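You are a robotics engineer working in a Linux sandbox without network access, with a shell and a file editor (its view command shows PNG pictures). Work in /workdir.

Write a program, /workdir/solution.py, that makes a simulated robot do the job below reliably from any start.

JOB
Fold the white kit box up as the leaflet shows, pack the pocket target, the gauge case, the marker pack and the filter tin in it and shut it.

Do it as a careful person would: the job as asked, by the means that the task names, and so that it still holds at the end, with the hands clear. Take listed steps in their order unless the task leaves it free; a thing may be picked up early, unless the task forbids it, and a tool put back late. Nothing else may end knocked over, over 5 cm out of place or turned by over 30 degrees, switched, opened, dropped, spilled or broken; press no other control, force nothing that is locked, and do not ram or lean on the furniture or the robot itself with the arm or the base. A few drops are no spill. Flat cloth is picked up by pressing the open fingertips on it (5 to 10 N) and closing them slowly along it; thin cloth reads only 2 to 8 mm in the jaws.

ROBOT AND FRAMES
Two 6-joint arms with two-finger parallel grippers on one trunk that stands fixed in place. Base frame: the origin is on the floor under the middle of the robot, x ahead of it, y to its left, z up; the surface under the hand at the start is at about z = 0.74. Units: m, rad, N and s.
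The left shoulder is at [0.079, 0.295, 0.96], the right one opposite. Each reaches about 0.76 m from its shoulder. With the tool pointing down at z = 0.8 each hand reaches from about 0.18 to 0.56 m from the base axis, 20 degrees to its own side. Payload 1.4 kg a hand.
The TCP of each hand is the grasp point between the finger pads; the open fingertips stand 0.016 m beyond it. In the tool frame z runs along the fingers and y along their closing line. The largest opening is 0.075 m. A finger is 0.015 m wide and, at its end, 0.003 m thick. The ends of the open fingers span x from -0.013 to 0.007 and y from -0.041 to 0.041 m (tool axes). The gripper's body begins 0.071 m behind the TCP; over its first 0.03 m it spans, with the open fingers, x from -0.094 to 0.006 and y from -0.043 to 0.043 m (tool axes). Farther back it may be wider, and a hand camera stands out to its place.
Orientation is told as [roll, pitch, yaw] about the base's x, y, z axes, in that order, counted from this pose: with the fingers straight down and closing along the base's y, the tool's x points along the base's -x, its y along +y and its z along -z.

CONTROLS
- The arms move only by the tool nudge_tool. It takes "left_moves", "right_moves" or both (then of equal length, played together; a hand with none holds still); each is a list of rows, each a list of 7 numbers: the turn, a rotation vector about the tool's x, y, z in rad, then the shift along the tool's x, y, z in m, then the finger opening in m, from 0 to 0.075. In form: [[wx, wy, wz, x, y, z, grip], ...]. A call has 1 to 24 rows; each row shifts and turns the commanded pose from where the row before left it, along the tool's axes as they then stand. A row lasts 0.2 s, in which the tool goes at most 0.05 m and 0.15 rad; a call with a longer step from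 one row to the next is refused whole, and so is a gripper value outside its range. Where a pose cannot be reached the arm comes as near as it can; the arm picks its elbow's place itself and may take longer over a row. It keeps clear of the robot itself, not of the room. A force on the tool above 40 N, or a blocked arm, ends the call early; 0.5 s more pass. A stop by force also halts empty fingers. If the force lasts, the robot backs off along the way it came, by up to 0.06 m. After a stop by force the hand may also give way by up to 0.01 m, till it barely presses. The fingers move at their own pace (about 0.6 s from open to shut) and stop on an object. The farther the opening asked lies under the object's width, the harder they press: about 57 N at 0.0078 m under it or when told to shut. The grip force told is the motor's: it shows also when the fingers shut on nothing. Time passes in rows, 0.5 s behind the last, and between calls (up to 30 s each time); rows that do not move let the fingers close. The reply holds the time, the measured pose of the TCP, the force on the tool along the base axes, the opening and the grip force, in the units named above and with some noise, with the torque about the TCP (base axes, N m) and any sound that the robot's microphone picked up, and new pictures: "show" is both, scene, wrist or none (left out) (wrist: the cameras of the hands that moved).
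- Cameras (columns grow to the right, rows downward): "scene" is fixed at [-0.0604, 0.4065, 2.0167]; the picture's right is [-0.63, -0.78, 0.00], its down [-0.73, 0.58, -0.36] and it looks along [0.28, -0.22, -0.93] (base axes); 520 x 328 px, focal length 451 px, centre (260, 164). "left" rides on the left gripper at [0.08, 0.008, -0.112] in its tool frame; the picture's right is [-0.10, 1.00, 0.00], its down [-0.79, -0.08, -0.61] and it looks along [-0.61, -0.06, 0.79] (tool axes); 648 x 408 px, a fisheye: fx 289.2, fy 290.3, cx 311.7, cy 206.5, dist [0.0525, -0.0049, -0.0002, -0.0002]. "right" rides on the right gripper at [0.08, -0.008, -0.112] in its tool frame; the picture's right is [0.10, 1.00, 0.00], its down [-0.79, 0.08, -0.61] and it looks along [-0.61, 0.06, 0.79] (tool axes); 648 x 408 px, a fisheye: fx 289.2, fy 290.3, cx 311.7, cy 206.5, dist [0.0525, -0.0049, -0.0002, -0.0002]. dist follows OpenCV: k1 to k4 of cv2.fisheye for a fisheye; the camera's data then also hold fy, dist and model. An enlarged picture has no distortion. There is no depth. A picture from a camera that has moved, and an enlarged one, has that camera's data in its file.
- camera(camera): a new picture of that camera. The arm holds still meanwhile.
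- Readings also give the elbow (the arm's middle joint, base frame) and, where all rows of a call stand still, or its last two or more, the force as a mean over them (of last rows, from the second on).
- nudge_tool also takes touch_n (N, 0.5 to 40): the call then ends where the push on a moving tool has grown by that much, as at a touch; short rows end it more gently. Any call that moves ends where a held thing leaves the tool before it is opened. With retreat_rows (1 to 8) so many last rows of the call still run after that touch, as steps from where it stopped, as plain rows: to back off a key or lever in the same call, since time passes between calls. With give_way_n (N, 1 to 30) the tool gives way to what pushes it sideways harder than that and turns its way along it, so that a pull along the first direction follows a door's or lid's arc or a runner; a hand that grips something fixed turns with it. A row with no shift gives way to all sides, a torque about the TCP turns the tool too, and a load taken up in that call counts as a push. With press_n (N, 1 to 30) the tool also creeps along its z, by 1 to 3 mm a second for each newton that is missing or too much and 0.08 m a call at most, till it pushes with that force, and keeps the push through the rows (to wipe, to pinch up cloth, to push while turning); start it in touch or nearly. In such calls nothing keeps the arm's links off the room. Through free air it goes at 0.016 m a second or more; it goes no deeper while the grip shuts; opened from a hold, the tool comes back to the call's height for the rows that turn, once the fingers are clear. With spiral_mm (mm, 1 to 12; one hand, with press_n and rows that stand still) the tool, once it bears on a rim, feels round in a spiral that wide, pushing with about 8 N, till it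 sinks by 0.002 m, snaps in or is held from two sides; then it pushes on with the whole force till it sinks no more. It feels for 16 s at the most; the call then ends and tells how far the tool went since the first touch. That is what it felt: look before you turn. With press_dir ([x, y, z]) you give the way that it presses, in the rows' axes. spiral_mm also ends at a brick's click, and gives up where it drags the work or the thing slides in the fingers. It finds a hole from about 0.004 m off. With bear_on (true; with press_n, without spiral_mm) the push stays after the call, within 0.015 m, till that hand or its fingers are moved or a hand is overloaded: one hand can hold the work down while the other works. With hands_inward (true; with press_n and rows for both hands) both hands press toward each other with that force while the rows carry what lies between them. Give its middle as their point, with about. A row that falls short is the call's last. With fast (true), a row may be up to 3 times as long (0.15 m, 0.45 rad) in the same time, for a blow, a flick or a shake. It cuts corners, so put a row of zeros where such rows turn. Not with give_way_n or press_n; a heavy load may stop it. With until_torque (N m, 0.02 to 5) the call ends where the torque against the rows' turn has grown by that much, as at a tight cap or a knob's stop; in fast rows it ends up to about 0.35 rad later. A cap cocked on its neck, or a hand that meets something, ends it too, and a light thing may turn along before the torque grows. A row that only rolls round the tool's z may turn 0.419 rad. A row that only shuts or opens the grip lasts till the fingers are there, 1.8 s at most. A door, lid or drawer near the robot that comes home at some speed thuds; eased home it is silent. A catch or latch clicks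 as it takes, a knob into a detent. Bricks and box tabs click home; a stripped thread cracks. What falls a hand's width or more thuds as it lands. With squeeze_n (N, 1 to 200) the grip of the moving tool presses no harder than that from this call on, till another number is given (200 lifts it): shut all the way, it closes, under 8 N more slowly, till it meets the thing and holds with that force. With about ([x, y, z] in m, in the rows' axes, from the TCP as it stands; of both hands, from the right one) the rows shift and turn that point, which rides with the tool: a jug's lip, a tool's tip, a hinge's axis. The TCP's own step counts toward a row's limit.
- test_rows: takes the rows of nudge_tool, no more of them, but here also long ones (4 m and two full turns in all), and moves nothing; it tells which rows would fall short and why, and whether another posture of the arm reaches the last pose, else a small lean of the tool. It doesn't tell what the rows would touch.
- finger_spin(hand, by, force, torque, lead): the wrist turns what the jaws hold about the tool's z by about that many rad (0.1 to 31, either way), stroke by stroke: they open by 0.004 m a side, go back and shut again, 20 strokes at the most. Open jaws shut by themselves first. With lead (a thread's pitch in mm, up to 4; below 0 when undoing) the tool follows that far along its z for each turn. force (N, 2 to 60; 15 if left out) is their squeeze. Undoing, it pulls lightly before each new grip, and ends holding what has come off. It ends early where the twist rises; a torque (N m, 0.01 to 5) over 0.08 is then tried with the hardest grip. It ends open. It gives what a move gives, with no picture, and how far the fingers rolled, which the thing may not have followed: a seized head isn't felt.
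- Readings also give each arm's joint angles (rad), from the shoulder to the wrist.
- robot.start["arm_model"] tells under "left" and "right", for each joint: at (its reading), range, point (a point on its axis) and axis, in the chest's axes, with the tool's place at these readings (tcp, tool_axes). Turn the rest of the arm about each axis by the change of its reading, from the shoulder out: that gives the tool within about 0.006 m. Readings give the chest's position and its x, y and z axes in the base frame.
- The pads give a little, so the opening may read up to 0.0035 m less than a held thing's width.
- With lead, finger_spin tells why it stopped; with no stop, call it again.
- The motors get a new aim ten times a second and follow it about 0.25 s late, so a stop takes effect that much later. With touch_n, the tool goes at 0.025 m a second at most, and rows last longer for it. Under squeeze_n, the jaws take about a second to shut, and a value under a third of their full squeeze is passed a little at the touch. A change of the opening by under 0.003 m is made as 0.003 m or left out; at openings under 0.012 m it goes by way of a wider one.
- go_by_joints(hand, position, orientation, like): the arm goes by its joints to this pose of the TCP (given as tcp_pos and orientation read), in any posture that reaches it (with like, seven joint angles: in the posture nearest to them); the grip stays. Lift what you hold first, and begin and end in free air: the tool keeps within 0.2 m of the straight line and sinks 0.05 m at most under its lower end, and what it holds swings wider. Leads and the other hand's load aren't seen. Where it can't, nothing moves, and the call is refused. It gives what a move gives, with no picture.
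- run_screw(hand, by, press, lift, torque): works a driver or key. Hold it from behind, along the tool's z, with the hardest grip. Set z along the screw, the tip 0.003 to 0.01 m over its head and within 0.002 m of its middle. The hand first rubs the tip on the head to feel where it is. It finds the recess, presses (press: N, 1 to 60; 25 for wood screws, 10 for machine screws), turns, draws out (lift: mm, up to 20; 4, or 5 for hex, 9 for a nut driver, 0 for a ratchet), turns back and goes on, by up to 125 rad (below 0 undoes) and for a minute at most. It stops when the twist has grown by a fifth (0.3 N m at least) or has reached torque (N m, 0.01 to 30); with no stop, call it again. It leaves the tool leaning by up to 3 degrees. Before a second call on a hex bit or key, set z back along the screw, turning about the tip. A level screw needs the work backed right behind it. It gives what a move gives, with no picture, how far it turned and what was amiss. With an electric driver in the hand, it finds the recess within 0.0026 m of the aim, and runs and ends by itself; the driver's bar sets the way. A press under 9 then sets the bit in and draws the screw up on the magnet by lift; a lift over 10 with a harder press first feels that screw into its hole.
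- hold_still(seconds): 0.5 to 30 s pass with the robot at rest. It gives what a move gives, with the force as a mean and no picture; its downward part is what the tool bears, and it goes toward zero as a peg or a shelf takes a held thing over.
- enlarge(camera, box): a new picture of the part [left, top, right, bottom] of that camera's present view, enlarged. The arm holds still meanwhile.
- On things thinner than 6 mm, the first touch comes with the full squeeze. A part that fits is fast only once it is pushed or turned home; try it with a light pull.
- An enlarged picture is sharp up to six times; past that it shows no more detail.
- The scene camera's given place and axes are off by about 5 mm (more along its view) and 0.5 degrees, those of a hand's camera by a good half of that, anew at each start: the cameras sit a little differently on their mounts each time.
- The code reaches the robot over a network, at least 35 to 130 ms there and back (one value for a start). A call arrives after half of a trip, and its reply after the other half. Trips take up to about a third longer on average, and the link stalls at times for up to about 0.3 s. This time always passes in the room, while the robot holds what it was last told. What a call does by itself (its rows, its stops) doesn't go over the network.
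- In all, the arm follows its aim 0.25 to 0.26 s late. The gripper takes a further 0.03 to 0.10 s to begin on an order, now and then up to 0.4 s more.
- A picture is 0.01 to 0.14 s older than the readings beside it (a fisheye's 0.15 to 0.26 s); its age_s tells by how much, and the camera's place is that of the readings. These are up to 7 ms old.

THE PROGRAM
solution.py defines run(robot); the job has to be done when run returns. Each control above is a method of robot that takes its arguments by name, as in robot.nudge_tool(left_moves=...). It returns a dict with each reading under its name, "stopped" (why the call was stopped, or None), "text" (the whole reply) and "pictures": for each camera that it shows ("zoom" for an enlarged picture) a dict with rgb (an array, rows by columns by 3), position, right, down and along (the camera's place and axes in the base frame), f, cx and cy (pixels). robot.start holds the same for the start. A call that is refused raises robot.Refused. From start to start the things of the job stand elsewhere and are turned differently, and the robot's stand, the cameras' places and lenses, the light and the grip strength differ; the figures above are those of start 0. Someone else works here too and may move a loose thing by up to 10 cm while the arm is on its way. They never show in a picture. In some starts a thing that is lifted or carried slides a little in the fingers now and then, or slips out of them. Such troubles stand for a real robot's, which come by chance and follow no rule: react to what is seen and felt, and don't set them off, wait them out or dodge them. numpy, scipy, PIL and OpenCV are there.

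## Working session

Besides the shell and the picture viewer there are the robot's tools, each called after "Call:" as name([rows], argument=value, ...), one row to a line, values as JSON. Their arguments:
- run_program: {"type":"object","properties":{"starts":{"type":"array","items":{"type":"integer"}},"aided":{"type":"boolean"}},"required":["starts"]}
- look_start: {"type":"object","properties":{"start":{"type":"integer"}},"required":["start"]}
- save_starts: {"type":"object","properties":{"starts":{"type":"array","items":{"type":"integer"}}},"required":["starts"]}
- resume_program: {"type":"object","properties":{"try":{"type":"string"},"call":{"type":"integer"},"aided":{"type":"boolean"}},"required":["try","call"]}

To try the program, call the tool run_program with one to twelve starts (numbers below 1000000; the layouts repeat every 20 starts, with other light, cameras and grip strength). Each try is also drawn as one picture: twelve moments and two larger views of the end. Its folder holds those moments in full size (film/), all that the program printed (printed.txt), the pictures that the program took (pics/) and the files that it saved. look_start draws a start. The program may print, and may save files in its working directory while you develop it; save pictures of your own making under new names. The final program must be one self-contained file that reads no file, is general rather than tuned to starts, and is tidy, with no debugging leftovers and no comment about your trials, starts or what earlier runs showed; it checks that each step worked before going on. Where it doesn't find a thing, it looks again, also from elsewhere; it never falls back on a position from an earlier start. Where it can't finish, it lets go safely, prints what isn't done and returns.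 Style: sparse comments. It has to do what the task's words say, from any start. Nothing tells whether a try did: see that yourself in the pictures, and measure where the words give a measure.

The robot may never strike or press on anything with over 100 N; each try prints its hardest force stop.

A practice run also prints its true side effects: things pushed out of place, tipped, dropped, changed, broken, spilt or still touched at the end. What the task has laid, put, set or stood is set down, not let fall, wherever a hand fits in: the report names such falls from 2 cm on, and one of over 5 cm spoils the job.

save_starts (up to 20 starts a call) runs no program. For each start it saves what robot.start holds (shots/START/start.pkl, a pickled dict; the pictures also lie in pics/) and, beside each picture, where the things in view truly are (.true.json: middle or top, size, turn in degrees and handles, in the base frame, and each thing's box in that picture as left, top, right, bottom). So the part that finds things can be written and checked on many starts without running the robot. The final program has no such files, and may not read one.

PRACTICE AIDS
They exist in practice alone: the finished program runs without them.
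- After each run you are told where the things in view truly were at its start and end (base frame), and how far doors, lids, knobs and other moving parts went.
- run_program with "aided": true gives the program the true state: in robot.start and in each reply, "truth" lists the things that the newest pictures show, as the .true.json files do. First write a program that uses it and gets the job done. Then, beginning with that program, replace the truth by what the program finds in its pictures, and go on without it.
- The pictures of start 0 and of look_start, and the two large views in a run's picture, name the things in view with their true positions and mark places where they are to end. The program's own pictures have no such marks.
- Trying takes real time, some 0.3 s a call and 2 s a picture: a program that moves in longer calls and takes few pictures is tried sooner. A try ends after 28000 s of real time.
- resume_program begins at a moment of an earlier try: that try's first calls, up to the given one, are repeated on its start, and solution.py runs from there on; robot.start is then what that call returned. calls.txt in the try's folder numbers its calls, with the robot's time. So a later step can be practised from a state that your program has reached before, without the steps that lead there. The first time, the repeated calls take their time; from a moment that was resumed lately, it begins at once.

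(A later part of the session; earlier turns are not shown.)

Call:
run_program(starts=[320,321,322,323,324,325,326,327,328,329,330,331], aided=false)

```text
start 320: the program ran to its end; ended at 1180 s after 472 calls; force stops 1, the hardest at 40 N; side effects: none; picture: runs/135_start320/film.png
truly, at the start (base frame, m): white kit box middle [0.345, 0.301, 0.741], turned 175.0 degrees; pocket target middle [0.293, -0.084, 0.752], turned -90.0 degrees; white kit box inside top [0.345, 0.299, 0.743], turned 175.0 degrees; gauge case middle [0.293, -0.16, 0.754], turned -90.0 degrees; marker pack middle [0.397, -0.084, 0.753], turned -90.0 degrees; filter tin middle [0.397, -0.16, 0.753], turned -90.0 degrees; white kit box right back ear middle [0.22, 0.201, 0.741], turned to 0.0 degrees (shut 90.0, open 0.0); white kit box back wall middle [0.335, 0.19, 0.741], turned to -0.0 degrees (shut 90.0, open 0.0); white kit box right lid wing middle [0.221, 0.091, 0.741], turned to 0.0 degrees (shut 90.0, open 0.0); white kit box lid middle [0.326, 0.085, 0.741], turned to 0.0 degrees (shut 90.0, open 0.0); white kit box right side middle [0.229, 0.311, 0.741], turned to 0.0 degrees (shut 90.0, open 0.0); white kit box left back ear middle [0.45, 0.181, 0.741], turned to 0.0 degrees (shut 90.0, open 0.0); white kit box left lid wing middle [0.431, 0.073, 0.741], turned to 0.0 degrees (shut 90.0, open 0.0); white kit box lid flap middle [0.317, -0.016, 0.741], turned to 0.0 degrees (shut 90.0, open 0.0); white kit box left side middle [0.46, 0.291, 0.741], turned to 0.0 degrees (shut 90.0, open 0.0); white kit box front wall middle [0.354, 0.411, 0.741], turned to -0.0 degrees (shut 90.0, open 0.0)
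truly, at the end (base frame, m): white kit box middle [0.378, 0.062, 0.741], turned -1.0 degrees; white kit box inside top [0.378, 0.064, 0.743], turned -1.0 degrees; gauge case middle [0.417, 0.099, 0.753], turned 179.0 degrees; marker pack middle [0.333, 0.036, 0.752], turned -90.0 degrees; filter tin middle [0.428, 0.033, 0.752], turned -90.0 degrees; kit goods tray middle [0.345, -0.122, 0.746], turned -90.0 degrees; white kit box wall top middle [0.377, -0.021, 0.79], turned to 87.0 degrees (shut 90.0, open 0.0); white kit box front wall middle [0.377, -0.025, 0.766], turned to 89.4 degrees (shut 90.0, open 0.0); white kit box inner wall middle [0.377, -0.017, 0.766], turned to 92.1 degrees (shut 90.0, open 0.0); white kit box lid flap middle [0.377, -0.013, 0.764], turned to 85.2 degrees (shut 90.0, open 0.0); white kit box left side middle [0.286, 0.063, 0.766], turned to 89.6 degrees (shut 90.0, open 0.0); white kit box left lid wing middle [0.292, 0.068, 0.768], turned to 93.2 degrees (shut 90.0, open 0.0); white kit box lid middle [0.378, 0.069, 0.787], turned to 94.5 degrees (shut 90.0, open 0.0); white kit box right lid wing middle [0.464, 0.066, 0.768], turned to 93.9 degrees (shut 90.0, open 0.0); white kit box right side middle [0.469, 0.061, 0.766], turned to 89.7 degrees (shut 90.0, open 0.0); white kit box left back ear middle [0.314, 0.146, 0.766], turned to 89.6 degrees (shut 90.0, open 0.0)
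truly, parts that move: white kit box right back ear turns from 90 (shut) to 0 (open) degrees: 0 at the start, -21.8 to 154.7 on the way, 89.5 at the end; white kit box back wall turns from 90 (shut) to 0 (open) degrees: -0 at the start, -0.6 to 90.5 on the way, 90.5 at the end; white kit box right lid wing turns from 90 (shut) to 0 (open) degrees: 0 at the start, 0 to 170 on the way, 93.9 at the end; white kit box lid turns from 90 (shut) to 0 (open) degrees: 0 at the start, -0.8 to 94.8 on the way, 94.5 at the end; white kit box right side turns from 90 (shut) to 0 (open) degrees: 0 at the start, 0 to 145.7 on the way, 89.7 at the end; white kit box left back ear turns from 90 (shut) to 0 (open) degrees: 0 at the start, -12.8 to 154.9 on the way, 89.6 at the end; white kit box left lid wing turns from 90 (shut) to 0 (open) degrees: 0 at the start, 0 to 169.3 on the way, 93.2 at the end; white kit box lid flap turns from 90 (shut) to 0 (open) degrees: 0 at the start, -1.6 to 127.6 on the way, 85.2 at the end

start 321: the program ran to its end; ended at 1207 s after 490 calls; force stops 1, the hardest at 40 N; side effects: none; picture: runs/135_start321/film.png
truly, at the start (base frame, m): white kit box middle [0.402, 0.318, 0.741], turned 177.0 degrees; pocket target middle [0.343, -0.084, 0.752], turned -90.0 degrees; white kit box inside top [0.402, 0.316, 0.743], turned 177.0 degrees; gauge case middle [0.343, -0.16, 0.754], turned -90.0 degrees; marker pack middle [0.447, -0.084, 0.753], turned -90.0 degrees; filter tin middle [0.447, -0.16, 0.753], turned -90.0 degrees; white kit box back wall middle [0.396, 0.207, 0.741], turned to -0.0 degrees (shut 90.0, open 0.0); white kit box right back ear middle [0.281, 0.214, 0.741], turned to 0.0 degrees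 (shut 90.0, open 0.0); white kit box right side middle [0.287, 0.324, 0.741], turned to 0.0 degrees (shut 90.0, open 0.0); white kit box left back ear middle [0.512, 0.201, 0.741], turned to 0.0 degrees (shut 90.0, open 0.0); white kit box lid middle [0.391, 0.102, 0.741], turned to 0.0 degrees (shut 90.0, open 0.0); white kit box left side middle [0.518, 0.311, 0.741], turned to 0.0 degrees (shut 90.0, open 0.0); white kit box right lid wing middle [0.285, 0.104, 0.741], turned to 0.0 degrees (shut 90.0, open 0.0); white kit box front wall middle [0.408, 0.428, 0.741], turned to -0.0 degrees (shut 90.0, open 0.0); white kit box right front ear middle [0.293, 0.436, 0.741], turned to -0.0 degrees (shut 90.0, open 0.0); white kit box wall top middle [0.41, 0.456, 0.741], turned to -0.0 degrees (shut 90.0, open 0.0)
truly, at the end (base frame, m): white kit box middle [0.391, 0.062, 0.741], turned -1.0 degrees; pocket target middle [0.351, 0.099, 0.751], turned -91.0 degrees; white kit box inside top [0.391, 0.063, 0.743], turned -1.0 degrees; gauge case middle [0.437, 0.096, 0.753], turned -92.0 degrees; marker pack middle [0.341, 0.035, 0.752], turned -92.0 degrees; filter tin middle [0.439, 0.034, 0.752], turned -91.0 degrees; kit goods tray middle [0.395, -0.122, 0.746], turned -90.0 degrees; white kit box wall top middle [0.389, -0.022, 0.79], turned to 79.7 degrees (shut 90.0, open 0.0); white kit box front wall middle [0.388, -0.025, 0.766], turned to 89.5 degrees (shut 90.0, open 0.0); white kit box inner wall middle [0.389, -0.018, 0.767], turned to 99.3 degrees (shut 90.0, open 0.0); white kit box lid flap middle [0.389, -0.014, 0.764], turned to 85.1 degrees (shut 90.0, open 0.0); white kit box left side middle [0.299, 0.064, 0.766], turned to 89.6 degrees (shut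 90.0, open 0.0); white kit box left lid wing middle [0.305, 0.068, 0.768], turned to 92.4 degrees (shut 90.0, open 0.0); white kit box lid middle [0.391, 0.069, 0.786], turned to 94.6 degrees (shut 90.0, open 0.0); white kit box right lid wing middle [0.476, 0.064, 0.768], turned to 95.1 degrees (shut 90.0, open 0.0); white kit box right side middle [0.482, 0.059, 0.766], turned to 89.7 degrees (shut 90.0, open 0.0)
truly, parts that move: white kit box back wall turns from 90 (shut) to 0 (open) degrees: -0 at the start, -0.9 to 90.5 on the way, 38 at the end; white kit box right back ear turns from 90 (shut) to 0 (open) degrees: 0 at the start, -26.9 to 155.1 on the way, 89.8 at the end; white kit box right side turns from 90 (shut) to 0 (open) degrees: 0 at the start, 0 to 147.4 on the way, 89.7 at the end; white kit box left back ear turns from 90 (shut) to 0 (open) degrees: 0 at the start, -74.9 to 154.4 on the way, 89.7 at the end; white kit box lid turns from 90 (shut) to 0 (open) degrees: 0 at the start, -0.7 to 94.8 on the way, 94.6 at the end; white kit box left side turns from 90 (shut) to 0 (open) degrees: 0 at the start, 0 to 162.5 on the way, 89.6 at the end; white kit box right lid wing turns from 90 (shut) to 0 (open) degrees: 0 at the start, 0 to 171.2 on the way, 95.1 at the end; white kit box front wall turns from 90 (shut) to 0 (open) degrees: -0 at the start, -0.2 to 90.6 on the way, 89.5 at the end

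start 322: the program ran to its end; ended at 1806 s after 694 calls; force stops 0; side effects: none; picture: runs/135_start322/film.png
truly, at the start (base frame, m): white kit box middle [0.518, 0.29, 0.741], turned -166.0 degrees; pocket target middle [0.443, -0.134, 0.752], turned -90.0 degrees; white kit box inside top [0.518, 0.288, 0.743], turned -166.0 degrees; gauge case middle [0.443, -0.21, 0.754], turned -90.0 degrees; marker pack middle [0.547, -0.134, 0.753], turned -90.0 degrees; filter tin middle [0.547, -0.21, 0.753], turned -90.0 degrees; white kit box right back ear middle [0.432, 0.155, 0.741], turned to 0.0 degrees (shut 90.0, open 0.0); white kit box right side middle [0.405, 0.262, 0.741], turned to 0.0 degrees (shut 90.0, open 0.0); white kit box right lid wing middle [0.468, 0.052, 0.741], turned to 0.0 degrees (shut 90.0, open 0.0); white kit box back wall middle [0.544, 0.183, 0.741], turned to -0.0 degrees (shut 90.0, open 0.0); white kit box right front ear middle [0.379, 0.371, 0.741], turned to -0.0 degrees (shut 90.0, open 0.0); white kit box lid middle [0.57, 0.08, 0.741], turned to 0.0 degrees (shut 90.0, open 0.0); white kit box lid flap middle [0.594, -0.018, 0.741], turned to 0.0 degrees (shut 90.0, open 0.0); white kit box front wall middle [0.491, 0.398, 0.741], turned to -0.0 degrees (shut 90.0, open 0.0); kit goods tray middle [0.495, -0.172, 0.746], turned -90.0 degrees; white kit box wall top middle [0.485, 0.424, 0.741], turned to -0.0 degrees (shut 90.0, open 0.0)
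truly, at the end (base frame, m): white kit box middle [0.4, 0.074, 0.741], turned 0.0 degrees; pocket target middle [0.361, 0.109, 0.751], turned -91.0 degrees; white kit box inside top [0.4, 0.075, 0.743], turned 0.0 degrees; gauge case middle [0.441, 0.111, 0.753], turned -90.0 degrees; kit goods tray middle [0.495, -0.172, 0.746], turned -90.0 degrees; white kit box wall top middle [0.4, -0.01, 0.79], turned to 85.9 degrees (shut 90.0, open 0.0); white kit box front wall middle [0.4, -0.013, 0.766], turned to 89.4 degrees (shut 90.0, open 0.0); white kit box inner wall middle [0.4, -0.006, 0.766], turned to 93.3 degrees (shut 90.0, open 0.0); white kit box lid flap middle [0.4, -0.001, 0.764], turned to 85.2 degrees (shut 90.0, open 0.0); white kit box left side middle [0.308, 0.074, 0.766], turned to 89.6 degrees (shut 90.0, open 0.0); white kit box left lid wing middle [0.315, 0.079, 0.768], turned to 97.4 degrees (shut 90.0, open 0.0); white kit box lid middle [0.4, 0.081, 0.787], turned to 94.5 degrees (shut 90.0, open 0.0); white kit box right side middle [0.491, 0.073, 0.766], turned to 89.8 degrees (shut 90.0, open 0.0); white kit box right lid wing middle [0.487, 0.078, 0.768], turned to 89.8 degrees (shut 90.0, open 0.0); white kit box left back ear middle [0.336, 0.157, 0.766], turned to 89.4 degrees (shut 90.0, open 0.0)
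truly, parts that move: white kit box right back ear turns from 90 (shut) to 0 (open) degrees: 0 at the start, -57.7 to 155.2 on the way, 89.9 at the end; white kit box right side turns from 90 (shut) to 0 (open) degrees: 0 at the start, 0 to 157.6 on the way, 89.8 at the end; white kit box right lid wing turns from 90 (shut) to 0 (open) degrees: 0 at the start, 0 to 170.4 on the way, 89.8 at the end; white kit box back wall turns from 90 (shut) to 0 (open) degrees: -0 at the start, -1.1 to 90.5 on the way, 39.8 at the end; white kit box right front ear turns from 90 (shut) to 0 (open) degrees: -0 at the start, -57.4 to 155 on the way, 89.6 at the end; white kit box lid turns from 90 (shut) to 0 (open) degrees: 0 at the start, -1.8 to 94.7 on the way, 94.5 at the end; white kit box lid flap turns from 90 (shut) to 0 (open) degrees: 0 at the start, -2.2 to 128 on the way, 85.2 at the end; white kit box front wall turns from 90 (shut) to 0 (open) degrees: -0 at the start, -0.3 to 90.7 on the way, 89.4 at the end

start 323: the program ran to its end; ended at 1184 s after 477 calls; force stops 0; side effects: none; picture: runs/135_start323/film.png
truly, at the start (base frame, m): white kit box middle [0.465, 0.198, 0.741], turned -179.0 degrees; pocket target middle [0.392, -0.186, 0.752], turned -89.0 degrees; white kit box inside top [0.465, 0.196, 0.743], turned -179.0 degrees; gauge case middle [0.393, -0.262, 0.754], turned -89.0 degrees; marker pack middle [0.496, -0.185, 0.753], turned -89.0 degrees; filter tin middle [0.497, -0.261, 0.753], turned -89.0 degrees; white kit box right back ear middle [0.351, 0.086, 0.741], turned to 0.0 degrees (shut 90.0, open 0.0); white kit box right side middle [0.349, 0.196, 0.741], turned to 0.0 degrees (shut 90.0, open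 0.0); white kit box right lid wing middle [0.362, -0.023, 0.741], turned to 0.0 degrees (shut 90.0, open 0.0); white kit box back wall middle [0.466, 0.087, 0.741], turned to -0.0 degrees (shut 90.0, open 0.0); white kit box lid middle [0.468, -0.018, 0.741], turned to 0.0 degrees (shut 90.0, open 0.0); white kit box right front ear middle [0.348, 0.309, 0.741], turned to -0.0 degrees (shut 90.0, open 0.0); white kit box front wall middle [0.463, 0.309, 0.741], turned to -0.0 degrees (shut 90.0, open 0.0); white kit box left back ear middle [0.582, 0.089, 0.741], turned to 0.0 degrees (shut 90.0, open 0.0); white kit box lid flap middle [0.469, -0.119, 0.741], turned to 0.0 degrees (shut 90.0, open 0.0); white kit box left lid wing middle [0.573, -0.02, 0.741], turned to 0.0 degrees (shut 90.0, open 0.0)
truly, at the end (base frame, m): white kit box middle [0.395, 0.059, 0.741], turned -1.0 degrees; pocket target middle [0.355, 0.094, 0.751], turned -90.0 degrees; white kit box inside top [0.395, 0.061, 0.743], turned -1.0 degrees; gauge case middle [0.437, 0.096, 0.753], turned -90.0 degrees; marker pack middle [0.351, 0.031, 0.752], turned -91.0 degrees; filter tin middle [0.449, 0.029, 0.752], turned -90.0 degrees; kit goods tray middle [0.445, -0.223, 0.746], turned -89.0 degrees; white kit box wall top middle [0.394, -0.024, 0.79], turned to 82.4 degrees (shut 90.0, open 0.0); white kit box front wall middle [0.394, -0.028, 0.766], turned to 89.5 degrees (shut 90.0, open 0.0); white kit box inner wall middle [0.394, -0.021, 0.767], turned to 96.7 degrees (shut 90.0, open 0.0); white kit box lid flap middle [0.395, -0.016, 0.764], turned to 85.1 degrees (shut 90.0, open 0.0); white kit box left side middle [0.304, 0.06, 0.766], turned to 89.6 degrees (shut 90.0,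 open 0.0); white kit box left lid wing middle [0.309, 0.065, 0.768], turned to 93.0 degrees (shut 90.0, open 0.0); white kit box lid middle [0.396, 0.066, 0.786], turned to 94.6 degrees (shut 90.0, open 0.0); white kit box right lid wing middle [0.481, 0.063, 0.768], turned to 95.6 degrees (shut 90.0, open 0.0); white kit box right side middle [0.487, 0.058, 0.766], turned to 90.0 degrees (shut 90.0, open 0.0)
truly, parts that move: white kit box right back ear turns from 90 (shut) to 0 (open) degrees: 0 at the start, -46.9 to 155.2 on the way, 89.7 at the end; white kit box right side turns from 90 (shut) to 0 (open) degrees: 0 at the start, 0 to 154.2 on the way, 90 at the end; white kit box right lid wing turns from 90 (shut) to 0 (open) degrees: 0 at the start, 0 to 172 on the way, 95.6 at the end; white kit box back wall turns from 90 (shut) to 0 (open) degrees: -0 at the start, -1.1 to 90.5 on the way, 90.5 at the end; white kit box lid turns from 90 (shut) to 0 (open) degrees: 0 at the start, -0.9 to 94.8 on the way, 94.6 at the end; white kit box right front ear turns from 90 (shut) to 0 (open) degrees: -0 at the start, -46.5 to 155.1 on the way, 89.6 at the end; white kit box front wall turns from 90 (shut) to 0 (open) degrees: -0 at the start, -0.1 to 90.7 on the way, 89.5 at the end; white kit box left back ear turns from 90 (shut) to 0 (open) degrees: 0 at the start, -20.5 to 154.8 on the way, 89.6 at the end

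start 324: the program ran to its end; ended at 1425 s after 568 calls; force stops 0; side effects: none; picture: runs/135_start324/film.png
truly, at the start (base frame, m): white kit box middle [0.483, 0.223, 0.741], turned 173.0 degrees; pocket target middle [0.393, -0.184, 0.752], turned -90.0 degrees; white kit box inside top [0.483, 0.221, 0.743], turned 173.0 degrees; gauge case middle [0.393, -0.26, 0.754], turned -90.0 degrees; marker pack middle [0.497, -0.184, 0.753], turned -90.0 degrees; filter tin middle [0.497, -0.26, 0.753], turned -90.0 degrees; white kit box right lid wing middle [0.351, 0.018, 0.741], turned to 0.0 degrees (shut 90.0, open 0.0); white kit box right back ear middle [0.355, 0.128, 0.741], turned to 0.0 degrees (shut 90.0, open 0.0); white kit box right side middle [0.368, 0.237, 0.741], turned to 0.0 degrees (shut 90.0, open 0.0); white kit box lid middle [0.456, 0.008, 0.741], turned to 0.0 degrees (shut 90.0, open 0.0); white kit box back wall middle [0.469, 0.113, 0.741], turned to -0.0 degrees (shut 90.0, open 0.0); white kit box lid flap middle [0.443, -0.092, 0.741], turned to 0.0 degrees (shut 90.0, open 0.0); white kit box right front ear middle [0.382, 0.349, 0.741], turned to -0.0 degrees (shut 90.0, open 0.0); white kit box left lid wing middle [0.56, -0.008, 0.741], turned to 0.0 degrees (shut 90.0, open 0.0); white kit box left back ear middle [0.584, 0.099, 0.741], turned to 0.0 degrees (shut 90.0, open 0.0); kit goods tray middle [0.445, -0.222, 0.746], turned -90.0 degrees
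truly, at the end (base frame, m): white kit box middle [0.379, 0.066, 0.741], turned -2.0 degrees; pocket target middle [0.34, 0.101, 0.751], turned -92.0 degrees; white kit box inside top [0.379, 0.068, 0.743], turned -2.0 degrees; gauge case middle [0.422, 0.102, 0.753], turned -92.0 degrees; kit goods tray middle [0.445, -0.222, 0.746], turned -90.0 degrees; white kit box wall top middle [0.376, -0.017, 0.79], turned to 86.3 degrees (shut 90.0, open 0.0); white kit box front wall middle [0.375, -0.02, 0.766], turned to 89.4 degrees (shut 90.0, open 0.0); white kit box inner wall middle [0.376, -0.013, 0.766], turned to 92.8 degrees (shut 90.0, open 0.0); white kit box lid flap middle [0.376, -0.009, 0.764], turned to 85.3 degrees (shut 90.0, open 0.0); white kit box left side middle [0.287, 0.07, 0.766], turned to 89.6 degrees (shut 90.0, open 0.0); white kit box left lid wing middle [0.293, 0.074, 0.768], turned to 91.8 degrees (shut 90.0, open 0.0); white kit box lid middle [0.379, 0.073, 0.787], turned to 94.4 degrees (shut 90.0, open 0.0); white kit box right lid wing middle [0.465, 0.067, 0.768], turned to 94.3 degrees (shut 90.0, open 0.0); white kit box right side middle [0.47, 0.063, 0.766], turned to 90.3 degrees (shut 90.0, open 0.0); white kit box left back ear middle [0.318, 0.152, 0.766], turned to 89.7 degrees (shut 90.0, open 0.0)
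truly, parts that move: white kit box right lid wing turns from 90 (shut) to 0 (open) degrees: 0 at the start, 0 to 170.1 on the way, 94.3 at the end; white kit box right back ear turns from 90 (shut) to 0 (open) degrees: 0 at the start, -78.8 to 155.2 on the way, 89.8 at the end; white kit box right side turns from 90 (shut) to 0 (open) degrees: 0 at the start, 0 to 163.2 on the way, 90.3 at the end; white kit box lid turns from 90 (shut) to 0 (open) degrees: 0 at the start, -1.3 to 94.8 on the way, 94.4 at the end; white kit box back wall turns from 90 (shut) to 0 (open) degrees: -0 at the start, -0.9 to 90.5 on the way, 90.5 at the end; white kit box lid flap turns from 90 (shut) to 0 (open) degrees: 0 at the start, -2.7 to 127.2 on the way, 85.3 at the end; white kit box right front ear turns from 90 (shut) to 0 (open) degrees: -0 at the start, -78.8 to 155 on the way, 89.6 at the end; white kit box left lid wing turns from 90 (shut) to 0 (open) degrees: 0 at the start, 0 to 165.7 on the way, 91.8 at the end

start 325: the program ran to its end; ended at 1380 s after 572 calls; force stops 0; side effects: none; picture: runs/135_start325/film.png
truly, at the start (base frame, m): white kit box middle [0.513, 0.272, 0.741], turned 165.0 degrees; pocket target middle [0.393, -0.134, 0.752], turned -90.0 degrees; white kit box inside top [0.513, 0.271, 0.743], turned 165.0 degrees; gauge case middle [0.393, -0.21, 0.754], turned -90.0 degrees; marker pack middle [0.497, -0.134, 0.753], turned -90.0 degrees; filter tin middle [0.497, -0.21, 0.753], turned -90.0 degrees; white kit box right back ear middle [0.373, 0.196, 0.741], turned to 0.0 degrees (shut 90.0, open 0.0); white kit box right lid wing middle [0.354, 0.088, 0.741], turned to 0.0 degrees (shut 90.0, open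 0.0); white kit box right side middle [0.402, 0.303, 0.741], turned to 0.0 degrees (shut 90.0, open 0.0); white kit box back wall middle [0.484, 0.165, 0.741], turned to -0.0 degrees (shut 90.0, open 0.0); white kit box lid middle [0.457, 0.064, 0.741], turned to 0.0 degrees (shut 90.0, open 0.0); white kit box right front ear middle [0.431, 0.411, 0.741], turned to -0.0 degrees (shut 90.0, open 0.0); white kit box lid flap middle [0.43, -0.034, 0.741], turned to 0.0 degrees (shut 90.0, open 0.0); white kit box left back ear middle [0.596, 0.136, 0.741], turned to 0.0 degrees (shut 90.0, open 0.0); white kit box front wall middle [0.542, 0.379, 0.741], turned to -0.0 degrees (shut 90.0, open 0.0); white kit box left lid wing middle [0.558, 0.033, 0.741], turned to 0.0 degrees (shut 90.0, open 0.0)
truly, at the end (base frame, m): white kit box middle [0.391, 0.066, 0.741], turned -1.0 degrees; pocket target middle [0.352, 0.104, 0.751], turned -92.0 degrees; white kit box inside top [0.391, 0.067, 0.743], turned -1.0 degrees; gauge case middle [0.435, 0.109, 0.753], turned -90.0 degrees; marker pack middle [0.343, 0.039, 0.752], turned -91.0 degrees; kit goods tray middle [0.445, -0.172, 0.746], turned -90.0 degrees; white kit box wall top middle [0.389, -0.018, 0.79], turned to 85.9 degrees (shut 90.0, open 0.0); white kit box front wall middle [0.389, -0.021, 0.766], turned to 89.4 degrees (shut 90.0, open 0.0); white kit box inner wall middle [0.389, -0.014, 0.766], turned to 93.3 degrees (shut 90.0, open 0.0); white kit box lid flap middle [0.389, -0.009, 0.763], turned to 85.2 degrees (shut 90.0, open 0.0); white kit box left side middle [0.299, 0.068, 0.766], turned to 89.6 degrees (shut 90.0, open 0.0); white kit box left lid wing middle [0.305, 0.072, 0.767],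 turned to 92.7 degrees (shut 90.0, open 0.0); white kit box lid middle [0.391, 0.073, 0.786], turned to 94.6 degrees (shut 90.0, open 0.0); white kit box right side middle [0.483, 0.064, 0.766], turned to 90.0 degrees (shut 90.0, open 0.0); white kit box right lid wing middle [0.477, 0.068, 0.768], turned to 94.1 degrees (shut 90.0, open 0.0); white kit box left back ear middle [0.328, 0.15, 0.766], turned to 89.9 degrees (shut 90.0, open 0.0)
truly, parts that move: white kit box right back ear turns from 90 (shut) to 0 (open) degrees: 0 at the start, -48.1 to 155.3 on the way, 89.8 at the end; white kit box right lid wing turns from 90 (shut) to 0 (open) degrees: 0 at the start, 0 to 169.6 on the way, 94.1 at the end; white kit box right side turns from 90 (shut) to 0 (open) degrees: 0 at the start, 0 to 154.6 on the way, 90 at the end; white kit box back wall turns from 90 (shut) to 0 (open) degrees: -0 at the start, -0.8 to 90.5 on the way, 38.1 at the end; white kit box lid turns from 90 (shut) to 0 (open) degrees: 0 at the start, -1 to 94.8 on the way, 94.6 at the end; white kit box right front ear turns from 90 (shut) to 0 (open) degrees: -0 at the start, -47.8 to 155 on the way, 89.6 at the end; white kit box lid flap turns from 90 (shut) to 0 (open) degrees: 0 at the start, -1.4 to 126.1 on the way, 85.2 at the end; white kit box left back ear turns from 90 (shut) to 0 (open) degrees: 0 at the start, -21.3 to 154.7 on the way, 89.9 at the end

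start 326: the program ran to its end; ended at 1352 s after 556 calls; force stops 0; side effects: none; picture: runs/135_start326/film.png
truly, at the start (base frame, m): white kit box middle [0.522, 0.226, 0.741], turned 141.0 degrees; pocket target middle [0.443, -0.184, 0.752], turned -90.0 degrees; white kit box inside top [0.521, 0.225, 0.743], turned 141.0 degrees; gauge case middle [0.443, -0.26, 0.754], turned -90.0 degrees; marker pack middle [0.547, -0.184, 0.753], turned -90.0 degrees; filter tin middle [0.547, -0.26, 0.753], turned -90.0 degrees; white kit box right lid wing middle [0.301, 0.123, 0.741], turned to 0.0 degrees (shut 90.0, open 0.0); white kit box lid middle [0.385, 0.059, 0.741], turned to -0.0 degrees (shut 90.0, open 0.0); white kit box right back ear middle [0.363, 0.214, 0.741], turned to 0.0 degrees (shut 90.0, open 0.0); white kit box back wall middle [0.452, 0.141, 0.741], turned to -0.0 degrees (shut 90.0, open 0.0); white kit box lid flap middle [0.321, -0.019, 0.741], turned to 0.0 degrees (shut 90.0, open 0.0); white kit box left lid wing middle [0.465, -0.01, 0.741], turned to 0.0 degrees (shut 90.0, open 0.0); white kit box right side middle [0.432, 0.3, 0.741], turned to 0.0 degrees (shut 90.0, open 0.0); white kit box left back ear middle [0.542, 0.068, 0.741], turned to 0.0 degrees (shut 90.0, open 0.0); white kit box left side middle [0.612, 0.153, 0.741], turned to 0.0 degrees (shut 90.0, open 0.0); white kit box right front ear middle [0.503, 0.387, 0.741], turned to -0.0 degrees (shut 90.0, open 0.0)
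truly, at the end (base frame, m): white kit box middle [0.395, 0.071, 0.741], turned 0.0 degrees; pocket target middle [0.353, 0.107, 0.751], turned -90.0 degrees; white kit box inside top [0.395, 0.072, 0.743], turned 0.0 degrees; gauge case middle [0.434, 0.109, 0.753], turned -90.0 degrees; kit goods tray middle [0.495, -0.222, 0.746], turned -90.0 degrees; white kit box wall top middle [0.396, -0.013, 0.79], turned to 80.1 degrees (shut 90.0, open 0.0); white kit box front wall middle [0.396, -0.016, 0.766], turned to 89.5 degrees (shut 90.0, open 0.0); white kit box inner wall middle [0.396, -0.009, 0.767], turned to 98.9 degrees (shut 90.0, open 0.0); white kit box lid flap middle [0.396, -0.004, 0.764], turned to 85.3 degrees (shut 90.0, open 0.0); white kit box left side middle [0.304, 0.07, 0.766], turned to 89.6 degrees (shut 90.0, open 0.0); white kit box left lid wing middle [0.311, 0.075, 0.768], turned to 98.9 degrees (shut 90.0, open 0.0); white kit box lid middle [0.395, 0.078, 0.786], turned to 94.5 degrees (shut 90.0, open 0.0); white kit box right lid wing middle [0.48, 0.076, 0.768], turned to 96.3 degrees (shut 90.0, open 0.0); white kit box right side middle [0.487, 0.071, 0.766], turned to 89.7 degrees (shut 90.0, open 0.0); white kit box left back ear middle [0.33, 0.154, 0.766], turned to 89.8 degrees (shut 90.0, open 0.0)
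truly, parts that move: white kit box right lid wing turns from 90 (shut) to 0 (open) degrees: 0 at the start, 0 to 171.7 on the way, 96.3 at the end; white kit box lid turns from 90 (shut) to 0 (open) degrees: -0 at the start, -1.7 to 94.7 on the way, 94.5 at the end; white kit box right back ear turns from 90 (shut) to 0 (open) degrees: 0 at the start, -15.6 to 155.4 on the way, 89.9 at the end; white kit box back wall turns from 90 (shut) to 0 (open) degrees: -0 at the start, -1.1 to 90.5 on the way, 87.6 at the end; white kit box lid flap turns from 90 (shut) to 0 (open) degrees: 0 at the start, -1.8 to 127.4 on the way, 85.3 at the end; white kit box left lid wing turns from 90 (shut) to 0 (open) degrees: 0 at the start, 0 to 172 on the way, 98.9 at the end; white kit box right side turns from 90 (shut) to 0 (open) degrees: 0 at the start, 0 to 143.3 on the way, 89.7 at the end; white kit box left back ear turns from 90 (shut) to 0 (open) degrees: 0 at the start, -76.1 to 155 on the way, 89.8 at the end

start 327: the program ran to its end; ended at 1226 s after 484 calls; force stops 2, the hardest at 40 N; side effects: none; picture: runs/135_start327/film.png
truly, at the start (base frame, m): white kit box middle [0.4, 0.323, 0.741], turned 157.0 degrees; pocket target middle [0.343, -0.084, 0.752], turned -90.0 degrees; white kit box inside top [0.4, 0.321, 0.743], turned 157.0 degrees; gauge case middle [0.343, -0.16, 0.754], turned -90.0 degrees; marker pack middle [0.447, -0.084, 0.753], turned -90.0 degrees; filter tin middle [0.447, -0.16, 0.753], turned -90.0 degrees; white kit box back wall middle [0.357, 0.221, 0.741], turned to -0.0 degrees (shut 90.0, open 0.0); white kit box lid middle [0.315, 0.124, 0.741], turned to 0.0 degrees (shut 90.0, open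 0.0); white kit box left back ear middle [0.463, 0.176, 0.741], turned to 0.0 degrees (shut 90.0, open 0.0); white kit box right back ear middle [0.251, 0.267, 0.741], turned to 0.0 degrees (shut 90.0, open 0.0); white kit box left lid wing middle [0.411, 0.079, 0.741], turned to 0.0 degrees (shut 90.0, open 0.0); white kit box right lid wing middle [0.217, 0.163, 0.741], turned to 0.0 degrees (shut 90.0, open 0.0); white kit box lid flap middle [0.275, 0.031, 0.741], turned to 0.0 degrees (shut 90.0, open 0.0); white kit box left side middle [0.507, 0.277, 0.741], turned to 0.0 degrees (shut 90.0, open 0.0); white kit box right side middle [0.294, 0.368, 0.741], turned to 0.0 degrees (shut 90.0, open 0.0); white kit box front wall middle [0.444, 0.425, 0.741], turned to -0.0 degrees (shut 90.0, open 0.0)
truly, at the end (base frame, m): white kit box middle [0.4, 0.056, 0.741], turned 0.0 degrees; pocket target middle [0.357, 0.091, 0.751], turned -90.0 degrees; white kit box inside top [0.4, 0.058, 0.743], turned 0.0 degrees; gauge case middle [0.44, 0.094, 0.753], turned -89.0 degrees; marker pack middle [0.354, 0.028, 0.752], turned -90.0 degrees; filter tin middle [0.451, 0.027, 0.752], turned -89.0 degrees; kit goods tray middle [0.395, -0.122, 0.746], turned -90.0 degrees; white kit box wall top middle [0.401, -0.028, 0.79], turned to 84.4 degrees (shut 90.0, open 0.0); white kit box front wall middle [0.401, -0.031, 0.766], turned to 89.4 degrees (shut 90.0, open 0.0); white kit box inner wall middle [0.401, -0.024, 0.767], turned to 94.7 degrees (shut 90.0, open 0.0); white kit box lid flap middle [0.401, -0.019, 0.763], turned to 85.0 degrees (shut 90.0, open 0.0); white kit box left side middle [0.309, 0.055, 0.766], turned to 89.6 degrees (shut 90.0, open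 0.0); white kit box left lid wing middle [0.315, 0.06, 0.768], turned to 94.2 degrees (shut 90.0, open 0.0); white kit box lid middle [0.4, 0.063, 0.786], turned to 94.8 degrees (shut 90.0, open 0.0); white kit box right lid wing middle [0.485, 0.061, 0.768], turned to 95.8 degrees (shut 90.0, open 0.0); white kit box right side middle [0.492, 0.056, 0.766], turned to 89.8 degrees (shut 90.0, open 0.0)
truly, parts that move: white kit box back wall turns from 90 (shut) to 0 (open) degrees: -0 at the start, -0.9 to 90.5 on the way, 38.4 at the end; white kit box lid turns from 90 (shut) to 0 (open) degrees: 0 at the start, -0.8 to 94.8 on the way, 94.8 at the end; white kit box left back ear turns from 90 (shut) to 0 (open) degrees: 0 at the start, -25.9 to 153.6 on the way, 89.7 at the end; white kit box right back ear turns from 90 (shut) to 0 (open) degrees: 0 at the start, -19.6 to 155.2 on the way, 89.8 at the end; white kit box left lid wing turns from 90 (shut) to 0 (open) degrees: 0 at the start, 0 to 167.5 on the way, 94.2 at the end; white kit box right lid wing turns from 90 (shut) to 0 (open) degrees: 0 at the start, 0 to 171.1 on the way, 95.8 at the end; white kit box lid flap turns from 90 (shut) to 0 (open) degrees: 0 at the start, -1.9 to 128 on the way, 85 at the end; white kit box left side turns from 90 (shut) to 0 (open) degrees: 0 at the start, 0 to 147.1 on the way, 89.6 at the end

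start 328: the program ran to its end; ended at 1305 s after 527 calls; force stops 0; side effects: none; picture: runs/135_start328/film.png
truly, at the start (base frame, m): white kit box middle [0.4, 0.28, 0.741], turned -165.0 degrees; pocket target middle [0.343, -0.134, 0.752], turned -90.0 degrees; white kit box inside top [0.4, 0.278, 0.743], turned -165.0 degrees; gauge case middle [0.343, -0.21, 0.754], turned -90.0 degrees; marker pack middle [0.447, -0.134, 0.753], turned -90.0 degrees; filter tin middle [0.447, -0.21, 0.753], turned -90.0 degrees; white kit box right back ear middle [0.316, 0.144, 0.741], turned to 0.0 degrees (shut 90.0, open 0.0); white kit box right side middle [0.288, 0.25, 0.741], turned to 0.0 degrees (shut 90.0, open 0.0); white kit box right lid wing middle [0.354, 0.041, 0.741], turned to 0.0 degrees (shut 90.0, open 0.0); white kit box back wall middle [0.428, 0.173, 0.741], turned to -0.0 degrees (shut 90.0, open 0.0); white kit box lid middle [0.455, 0.071, 0.741], turned to 0.0 degrees (shut 90.0, open 0.0); white kit box right front ear middle [0.259, 0.359, 0.741], turned to -0.0 degrees (shut 90.0, open 0.0); white kit box front wall middle [0.371, 0.387, 0.741], turned to -0.0 degrees (shut 90.0, open 0.0); white kit box left back ear middle [0.54, 0.203, 0.741], turned to 0.0 degrees (shut 90.0, open 0.0); white kit box wall top middle [0.364, 0.413, 0.741], turned to -0.0 degrees (shut 90.0, open 0.0); white kit box lid flap middle [0.481, -0.027, 0.741], turned to 0.0 degrees (shut 90.0, open 0.0)
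truly, at the end (base frame, m): white kit box middle [0.383, 0.065, 0.741], turned 0.0 degrees; pocket target middle [0.339, 0.103, 0.751], turned -91.0 degrees; white kit box inside top [0.383, 0.067, 0.743], turned 0.0 degrees; gauge case middle [0.425, 0.1, 0.753], turned -90.0 degrees; marker pack middle [0.337, 0.039, 0.752], turned -91.0 degrees; filter tin middle [0.433, 0.037, 0.752], turned -90.0 degrees; kit goods tray middle [0.395, -0.172, 0.746], turned -90.0 degrees; white kit box wall top middle [0.383, -0.018, 0.79], turned to 84.3 degrees (shut 90.0, open 0.0); white kit box front wall middle [0.383, -0.021, 0.766], turned to 89.4 degrees (shut 90.0, open 0.0); white kit box inner wall middle [0.383, -0.014, 0.767], turned to 94.8 degrees (shut 90.0, open 0.0); white kit box lid flap middle [0.383, -0.01, 0.764], turned to 85.2 degrees (shut 90.0, open 0.0); white kit box left side middle [0.291, 0.065, 0.766], turned to 89.6 degrees (shut 90.0, open 0.0); white kit box left lid wing middle [0.297, 0.07, 0.768], turned to 92.6 degrees (shut 90.0, open 0.0); white kit box lid middle [0.383, 0.072, 0.786], turned to 94.5 degrees (shut 90.0, open 0.0); white kit box right lid wing middle [0.469, 0.07, 0.768], turned to 94.4 degrees (shut 90.0, open 0.0); white kit box right side middle [0.475, 0.066, 0.766], turned to 90.1 degrees (shut 90.0, open 0.0)
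truly, parts that move: white kit box right back ear turns from 90 (shut) to 0 (open) degrees: 0 at the start, -53.6 to 155.1 on the way, 89.8 at the end; white kit box right side turns from 90 (shut) to 0 (open) degrees: 0 at the start, 0 to 156.3 on the way, 90.1 at the end; white kit box right lid wing turns from 90 (shut) to 0 (open) degrees: 0 at the start, 0 to 170.9 on the way, 94.4 at the end; white kit box back wall turns from 90 (shut) to 0 (open) degrees: -0 at the start, -0.9 to 90.5 on the way, 37.4 at the end; white kit box lid turns from 90 (shut) to 0 (open) degrees: 0 at the start, -1.1 to 94.8 on the way, 94.5 at the end; white kit box right front ear turns from 90 (shut) to 0 (open) degrees: -0 at the start, -53.3 to 155.1 on the way, 89.6 at the end; white kit box front wall turns from 90 (shut) to 0 (open) degrees: -0 at the start, -0.1 to 90.6 on the way, 89.4 at the end; white kit box left back ear turns from 90 (shut) to 0 (open) degrees: 0 at the start, -77 to 154.9 on the way, 89.6 at the end

start 329: the program ran to its end; ended at 1223 s after 493 calls; force stops 1, the hardest at 40 N; side effects: none; picture: runs/135_start329/film.png
truly, at the start (base frame, m): white kit box middle [0.413, 0.218, 0.741], turned -171.0 degrees; pocket target middle [0.343, -0.184, 0.752], turned -90.0 degrees; white kit box inside top [0.414, 0.216, 0.743], turned -171.0 degrees; gauge case middle [0.343, -0.26, 0.754], turned -90.0 degrees; marker pack middle [0.447, -0.184, 0.753], turned -90.0 degrees; filter tin middle [0.447, -0.26, 0.753], turned -90.0 degrees; kit goods tray middle [0.395, -0.222, 0.746], turned -90.0 degrees; white kit box right back ear middle [0.317, 0.09, 0.741], turned to 0.0 degrees (shut 90.0, open 0.0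); white kit box right side middle [0.299, 0.199, 0.741], turned to 0.0 degrees (shut 90.0, open 0.0); white kit box back wall middle [0.431, 0.109, 0.741], turned to -0.0 degrees (shut 90.0, open 0.0); white kit box lid flap middle [0.465, -0.095, 0.741], turned to 0.0 degrees (shut 90.0, open 0.0); white kit box right lid wing middle [0.345, -0.016, 0.741], turned to 0.0 degrees (shut 90.0, open 0.0); white kit box lid middle [0.449, 0.005, 0.741], turned to 0.0 degrees (shut 90.0, open 0.0); white kit box right front ear middle [0.281, 0.31, 0.741], turned to -0.0 degrees (shut 90.0, open 0.0); white kit box front wall middle [0.395, 0.327, 0.741], turned to -0.0 degrees (shut 90.0, open 0.0); white kit box left back ear middle [0.545, 0.128, 0.741], turned to 0.0 degrees (shut 90.0, open 0.0)
truly, at the end (base frame, m): white kit box middle [0.396, 0.065, 0.741], turned -2.0 degrees; pocket target middle [0.354, 0.102, 0.751], turned -92.0 degrees; white kit box inside top [0.396, 0.066, 0.743], turned -2.0 degrees; gauge case middle [0.436, 0.102, 0.753], turned -91.0 degrees; marker pack middle [0.347, 0.039, 0.752], turned -92.0 degrees; filter tin middle [0.446, 0.036, 0.752], turned -91.0 degrees; kit goods tray middle [0.395, -0.222, 0.746], turned -90.0 degrees; white kit box wall top middle [0.393, -0.019, 0.79], turned to 79.6 degrees (shut 90.0, open 0.0); white kit box front wall middle [0.393, -0.022, 0.766], turned to 89.5 degrees (shut 90.0, open 0.0); white kit box inner wall middle [0.393, -0.015, 0.767], turned to 99.5 degrees (shut 90.0, open 0.0); white kit box lid flap middle [0.394, -0.01, 0.763], turned to 85.0 degrees (shut 90.0, open 0.0); white kit box left side middle [0.304, 0.067, 0.766], turned to 89.6 degrees (shut 90.0, open 0.0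); white kit box left lid wing middle [0.31, 0.072, 0.767], turned to 93.9 degrees (shut 90.0, open 0.0); white kit box lid middle [0.396, 0.072, 0.786], turned to 94.8 degrees (shut 90.0, open 0.0); white kit box right lid wing middle [0.481, 0.067, 0.768], turned to 95.2 degrees (shut 90.0, open 0.0); white kit box right side middle [0.487, 0.062, 0.766], turned to 89.8 degrees (shut 90.0, open 0.0)
truly, parts that move: white kit box right back ear turns from 90 (shut) to 0 (open) degrees: 0 at the start, -15 to 154.7 on the way, 89.8 at the end; white kit box right side turns from 90 (shut) to 0 (open) degrees: 0 at the start, 0 to 142.9 on the way, 89.8 at the end; white kit box back wall turns from 90 (shut) to 0 (open) degrees: -0 at the start, -1.1 to 90.5 on the way, 39.1 at the end; white kit box lid flap turns from 90 (shut) to 0 (open) degrees: 0 at the start, -2.3 to 127.7 on the way, 85 at the end; white kit box right lid wing turns from 90 (shut) to 0 (open) degrees: 0 at the start, 0 to 172 on the way, 95.2 at the end; white kit box lid turns from 90 (shut) to 0 (open) degrees: 0 at the start, -0.9 to 94.8 on the way, 94.8 at the end; white kit box right front ear turns from 90 (shut) to 0 (open) degrees: -0 at the start, -14.7 to 155.7 on the way, 89.6 at the end; white kit box front wall turns from 90 (shut) to 0 (open) degrees: -0 at the start, -0.2 to 90.6 on the way, 89.5 at the end

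start 330: the program ran to its end; ended at 1486 s after 604 calls; force stops 0; side effects: none; picture: runs/135_start330/film.png
truly, at the start (base frame, m): white kit box middle [0.439, 0.117, 0.741], turned 170.0 degrees; pocket target middle [0.393, -0.284, 0.752], turned -90.0 degrees; white kit box inside top [0.439, 0.115, 0.743], turned 170.0 degrees; gauge case middle [0.393, -0.36, 0.754], turned -90.0 degrees; marker pack middle [0.497, -0.284, 0.753], turned -90.0 degrees; filter tin middle [0.497, -0.36, 0.753], turned -90.0 degrees; white kit box right back ear middle [0.306, 0.029, 0.741], turned to 0.0 degrees (shut 90.0, open 0.0); white kit box right side middle [0.325, 0.137, 0.741], turned to 0.0 degrees (shut 90.0, open 0.0); white kit box right lid wing middle [0.296, -0.08, 0.741], turned to 0.0 degrees (shut 90.0, open 0.0); white kit box back wall middle [0.419, 0.008, 0.741], turned to -0.0 degrees (shut 90.0, open 0.0); white kit box lid middle [0.401, -0.096, 0.741], turned to 0.0 degrees (shut 90.0, open 0.0); white kit box right front ear middle [0.346, 0.248, 0.741], turned to -0.0 degrees (shut 90.0, open 0.0); white kit box front wall middle [0.459, 0.226, 0.741], turned to -0.0 degrees (shut 90.0, open 0.0); white kit box left back ear middle [0.533, -0.012, 0.741], turned to 0.0 degrees (shut 90.0, open 0.0); white kit box lid flap middle [0.383, -0.196, 0.741], turned to 0.0 degrees (shut 90.0, open 0.0); kit goods tray middle [0.445, -0.322, 0.746], turned -90.0 degrees
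truly, at the end (base frame, m): white kit box middle [0.395, 0.075, 0.741], turned 0.0 degrees; pocket target middle [0.354, 0.11, 0.751], turned -90.0 degrees; white kit box inside top [0.395, 0.076, 0.743], turned 0.0 degrees; marker pack middle [0.348, 0.047, 0.752], turned -90.0 degrees; kit goods tray middle [0.445, -0.322, 0.746], turned -90.0 degrees; white kit box wall top middle [0.395, -0.009, 0.79], turned to 84.9 degrees (shut 90.0, open 0.0); white kit box front wall middle [0.395, -0.012, 0.766], turned to 89.4 degrees (shut 90.0, open 0.0); white kit box inner wall middle [0.395, -0.005, 0.766], turned to 94.2 degrees (shut 90.0, open 0.0); white kit box lid flap middle [0.395, -0.001, 0.764], turned to 85.2 degrees (shut 90.0, open 0.0); white kit box left side middle [0.304, 0.074, 0.766], turned to 89.6 degrees (shut 90.0, open 0.0); white kit box left lid wing middle [0.309, 0.079, 0.768], turned to 93.4 degrees (shut 90.0, open 0.0); white kit box lid middle [0.395, 0.082, 0.786], turned to 94.5 degrees (shut 90.0, open 0.0); white kit box right lid wing middle [0.481, 0.079, 0.768], turned to 94.9 degrees (shut 90.0, open 0.0); white kit box right side middle [0.487, 0.075, 0.766], turned to 90.1 degrees (shut 90.0, open 0.0); white kit box left back ear middle [0.331, 0.158, 0.766], turned to 89.6 degrees (shut 90.0, open 0.0); white kit box back wall middle [0.395, 0.162, 0.766], turned to 87.5 degrees (shut 90.0, open 0.0)
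truly, parts that move: white kit box right back ear turns from 90 (shut) to 0 (open) degrees: 0 at the start, -78.8 to 155.3 on the way, 89.9 at the end; white kit box right side turns from 90 (shut) to 0 (open) degrees: 0 at the start, 0 to 163.1 on the way, 90.1 at the end; white kit box right lid wing turns from 90 (shut) to 0 (open) degrees: 0 at the start, 0 to 172 on the way, 94.9 at the end; white kit box back wall turns from 90 (shut) to 0 (open) degrees: -0 at the start, -1 to 90.5 on the way, 87.5 at the end; white kit box lid turns from 90 (shut) to 0 (open) degrees: 0 at the start, -2.4 to 94.8 on the way, 94.5 at the end; white kit box right front ear turns from 90 (shut) to 0 (open) degrees: -0 at the start, -78.8 to 155.1 on the way, 89.6 at the end; white kit box front wall turns from 90 (shut) to 0 (open) degrees: -0 at the start, -0.1 to 90.7 on the way, 89.4 at the end; white kit box left back ear turns from 90 (shut) to 0 (open) degrees: 0 at the start, -73.8 to 153.4 on the way, 89.6 at the end

start 331: the program ran to its end; ended at 1371 s after 559 calls; force stops 1, the hardest at 40 N; side effects: none; picture: runs/135_start331/film.png
truly, at the start (base frame, m): white kit box middle [0.432, 0.195, 0.741], turned 169.0 degrees; pocket target middle [0.393, -0.234, 0.752], turned -90.0 degrees; white kit box inside top [0.432, 0.193, 0.743], turned 169.0 degrees; gauge case middle [0.393, -0.31, 0.754], turned -90.0 degrees; marker pack middle [0.497, -0.234, 0.753], turned -90.0 degrees; filter tin middle [0.497, -0.31, 0.753], turned -90.0 degrees; white kit box right lid wing middle [0.287, -0.001, 0.741], turned to 0.0 degrees (shut 90.0, open 0.0); white kit box right back ear middle [0.298, 0.108, 0.741], turned to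 0.0 degrees (shut 90.0, open 0.0); kit goods tray middle [0.445, -0.272, 0.746], turned -90.0 degrees; white kit box lid flap middle [0.372, -0.117, 0.741], turned to 0.0 degrees (shut 90.0, open 0.0); white kit box lid middle [0.391, -0.018, 0.741], turned to 0.0 degrees (shut 90.0, open 0.0); white kit box back wall middle [0.411, 0.086, 0.741], turned to -0.0 degrees (shut 90.0, open 0.0); white kit box right side middle [0.319, 0.217, 0.741], turned to 0.0 degrees (shut 90.0, open 0.0); white kit box left lid wing middle [0.495, -0.041, 0.741], turned to 0.0 degrees (shut 90.0, open 0.0); white kit box left back ear middle [0.525, 0.065, 0.741], turned to 0.0 degrees (shut 90.0, open 0.0); white kit box right front ear middle [0.34, 0.327, 0.741], turned to -0.0 degrees (shut 90.0, open 0.0)
truly, at the end (base frame, m): white kit box middle [0.38, 0.054, 0.741], turned -3.0 degrees; pocket target middle [0.341, 0.091, 0.751], turned -93.0 degrees; white kit box inside top [0.38, 0.056, 0.743], turned -3.0 degrees; marker pack middle [0.333, 0.028, 0.752], turned -93.0 degrees; kit goods tray middle [0.445, -0.272, 0.746], turned -90.0 degrees; white kit box wall top middle [0.376, -0.029, 0.79], turned to 82.1 degrees (shut 90.0, open 0.0); white kit box front wall middle [0.376, -0.032, 0.766], turned to 89.5 degrees (shut 90.0, open 0.0); white kit box inner wall middle [0.376, -0.025, 0.767], turned to 97.0 degrees (shut 90.0, open 0.0); white kit box lid flap middle [0.376, -0.021, 0.763], turned to 85.2 degrees (shut 90.0, open 0.0); white kit box left side middle [0.288, 0.059, 0.766], turned to 89.6 degrees (shut 90.0, open 0.0); white kit box left lid wing middle [0.294, 0.063, 0.767], turned to 93.0 degrees (shut 90.0, open 0.0); white kit box lid middle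 [0.38, 0.061, 0.786], turned to 94.6 degrees (shut 90.0, open 0.0); white kit box right side middle [0.471, 0.05, 0.766], turned to 89.6 degrees (shut 90.0, open 0.0); white kit box right lid wing middle [0.466, 0.055, 0.767], turned to 93.3 degrees (shut 90.0, open 0.0); white kit box left back ear middle [0.319, 0.14, 0.766], turned to 90.0 degrees (shut 90.0, open 0.0)
truly, parts that move: white kit box right lid wing turns from 90 (shut) to 0 (open) degrees: 0 at the start, 0 to 169.7 on the way, 93.3 at the end; white kit box right back ear turns from 90 (shut) to 0 (open) degrees: 0 at the start, -18.3 to 155.1 on the way, 89.9 at the end; white kit box lid flap turns from 90 (shut) to 0 (open) degrees: 0 at the start, -1.7 to 128 on the way, 85.2 at the end; white kit box lid turns from 90 (shut) to 0 (open) degrees: 0 at the start, -1.9 to 94.6 on the way, 94.6 at the end; white kit box back wall turns from 90 (shut) to 0 (open) degrees: -0 at the start, -0.8 to 90.5 on the way, 87.7 at the end; white kit box right side turns from 90 (shut) to 0 (open) degrees: 0 at the start, 0 to 144.2 on the way, 89.6 at the end; white kit box left lid wing turns from 90 (shut) to 0 (open) degrees: 0 at the start, 0 to 170.3 on the way, 93 at the end; white kit box left back ear turns from 90 (shut) to 0 (open) degrees: 0 at the start, -72.4 to 153.9 on the way, 90 at the end
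```

```bash
cd /workdir; for d in runs/135_*; do echo "$d: $(cat $d/printed.txt | wc -c)"; cat $d/printed.txt; done; cd dev; python3 sheet.py 135; cat sheet.py
```

```text
runs/135_start320: 0
runs/135_start321: 0
runs/135_start322: 0
runs/135_start323: 0
runs/135_start324: 0
runs/135_start325: 0
runs/135_start326: 0
runs/135_start327: 0
runs/135_start328: 0
runs/135_start329: 0
runs/135_start330: 0
runs/135_start331: 0
import sys,glob,re,os
from PIL import Image,ImageDraw
ds=sorted(glob.glob(f'/workdir/runs/{sys.argv[1]}_*'))
W,H=324,204
cols=4; rows=(len(ds)+1)//2
S=Image.new('RGB',(W*cols,H*rows))
for i,d in enumerate(ds):
    p=sorted(glob.glob(d+'/pics/*_right.png'),key=lambda f:int(os.path.basename(f).split('_')[0]))
    n=[int(os.path.basename(f).split('_')[0]) for f in p]
    k=len(n)-1
    while n[k]-n[k-1]<12: k-=1
    j=k-1
    while n[j]-n[j-1]==1 and k-j<3: j-=1
    a=Image.open(p[j]).convert('RGB').resize((W,H))
    f=sorted(glob.glob(d+'/film/*.png'))[-1]
    b=Image.open(f).convert('RGB'); w,h=b.size
    b=b.crop((int(w*.2),int(h*.1),int(w*.8),int(h*.7))).resize((W,H))
    for m,im in enumerate((a,b)):
        ImageDraw.Draw(im).text((3,3),d.split('start')[1],fill='red')
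        S.paste(im,(((i%2)*2+m)*W,(i//2)*H))
S.save('/tmp/sheet.png')
```

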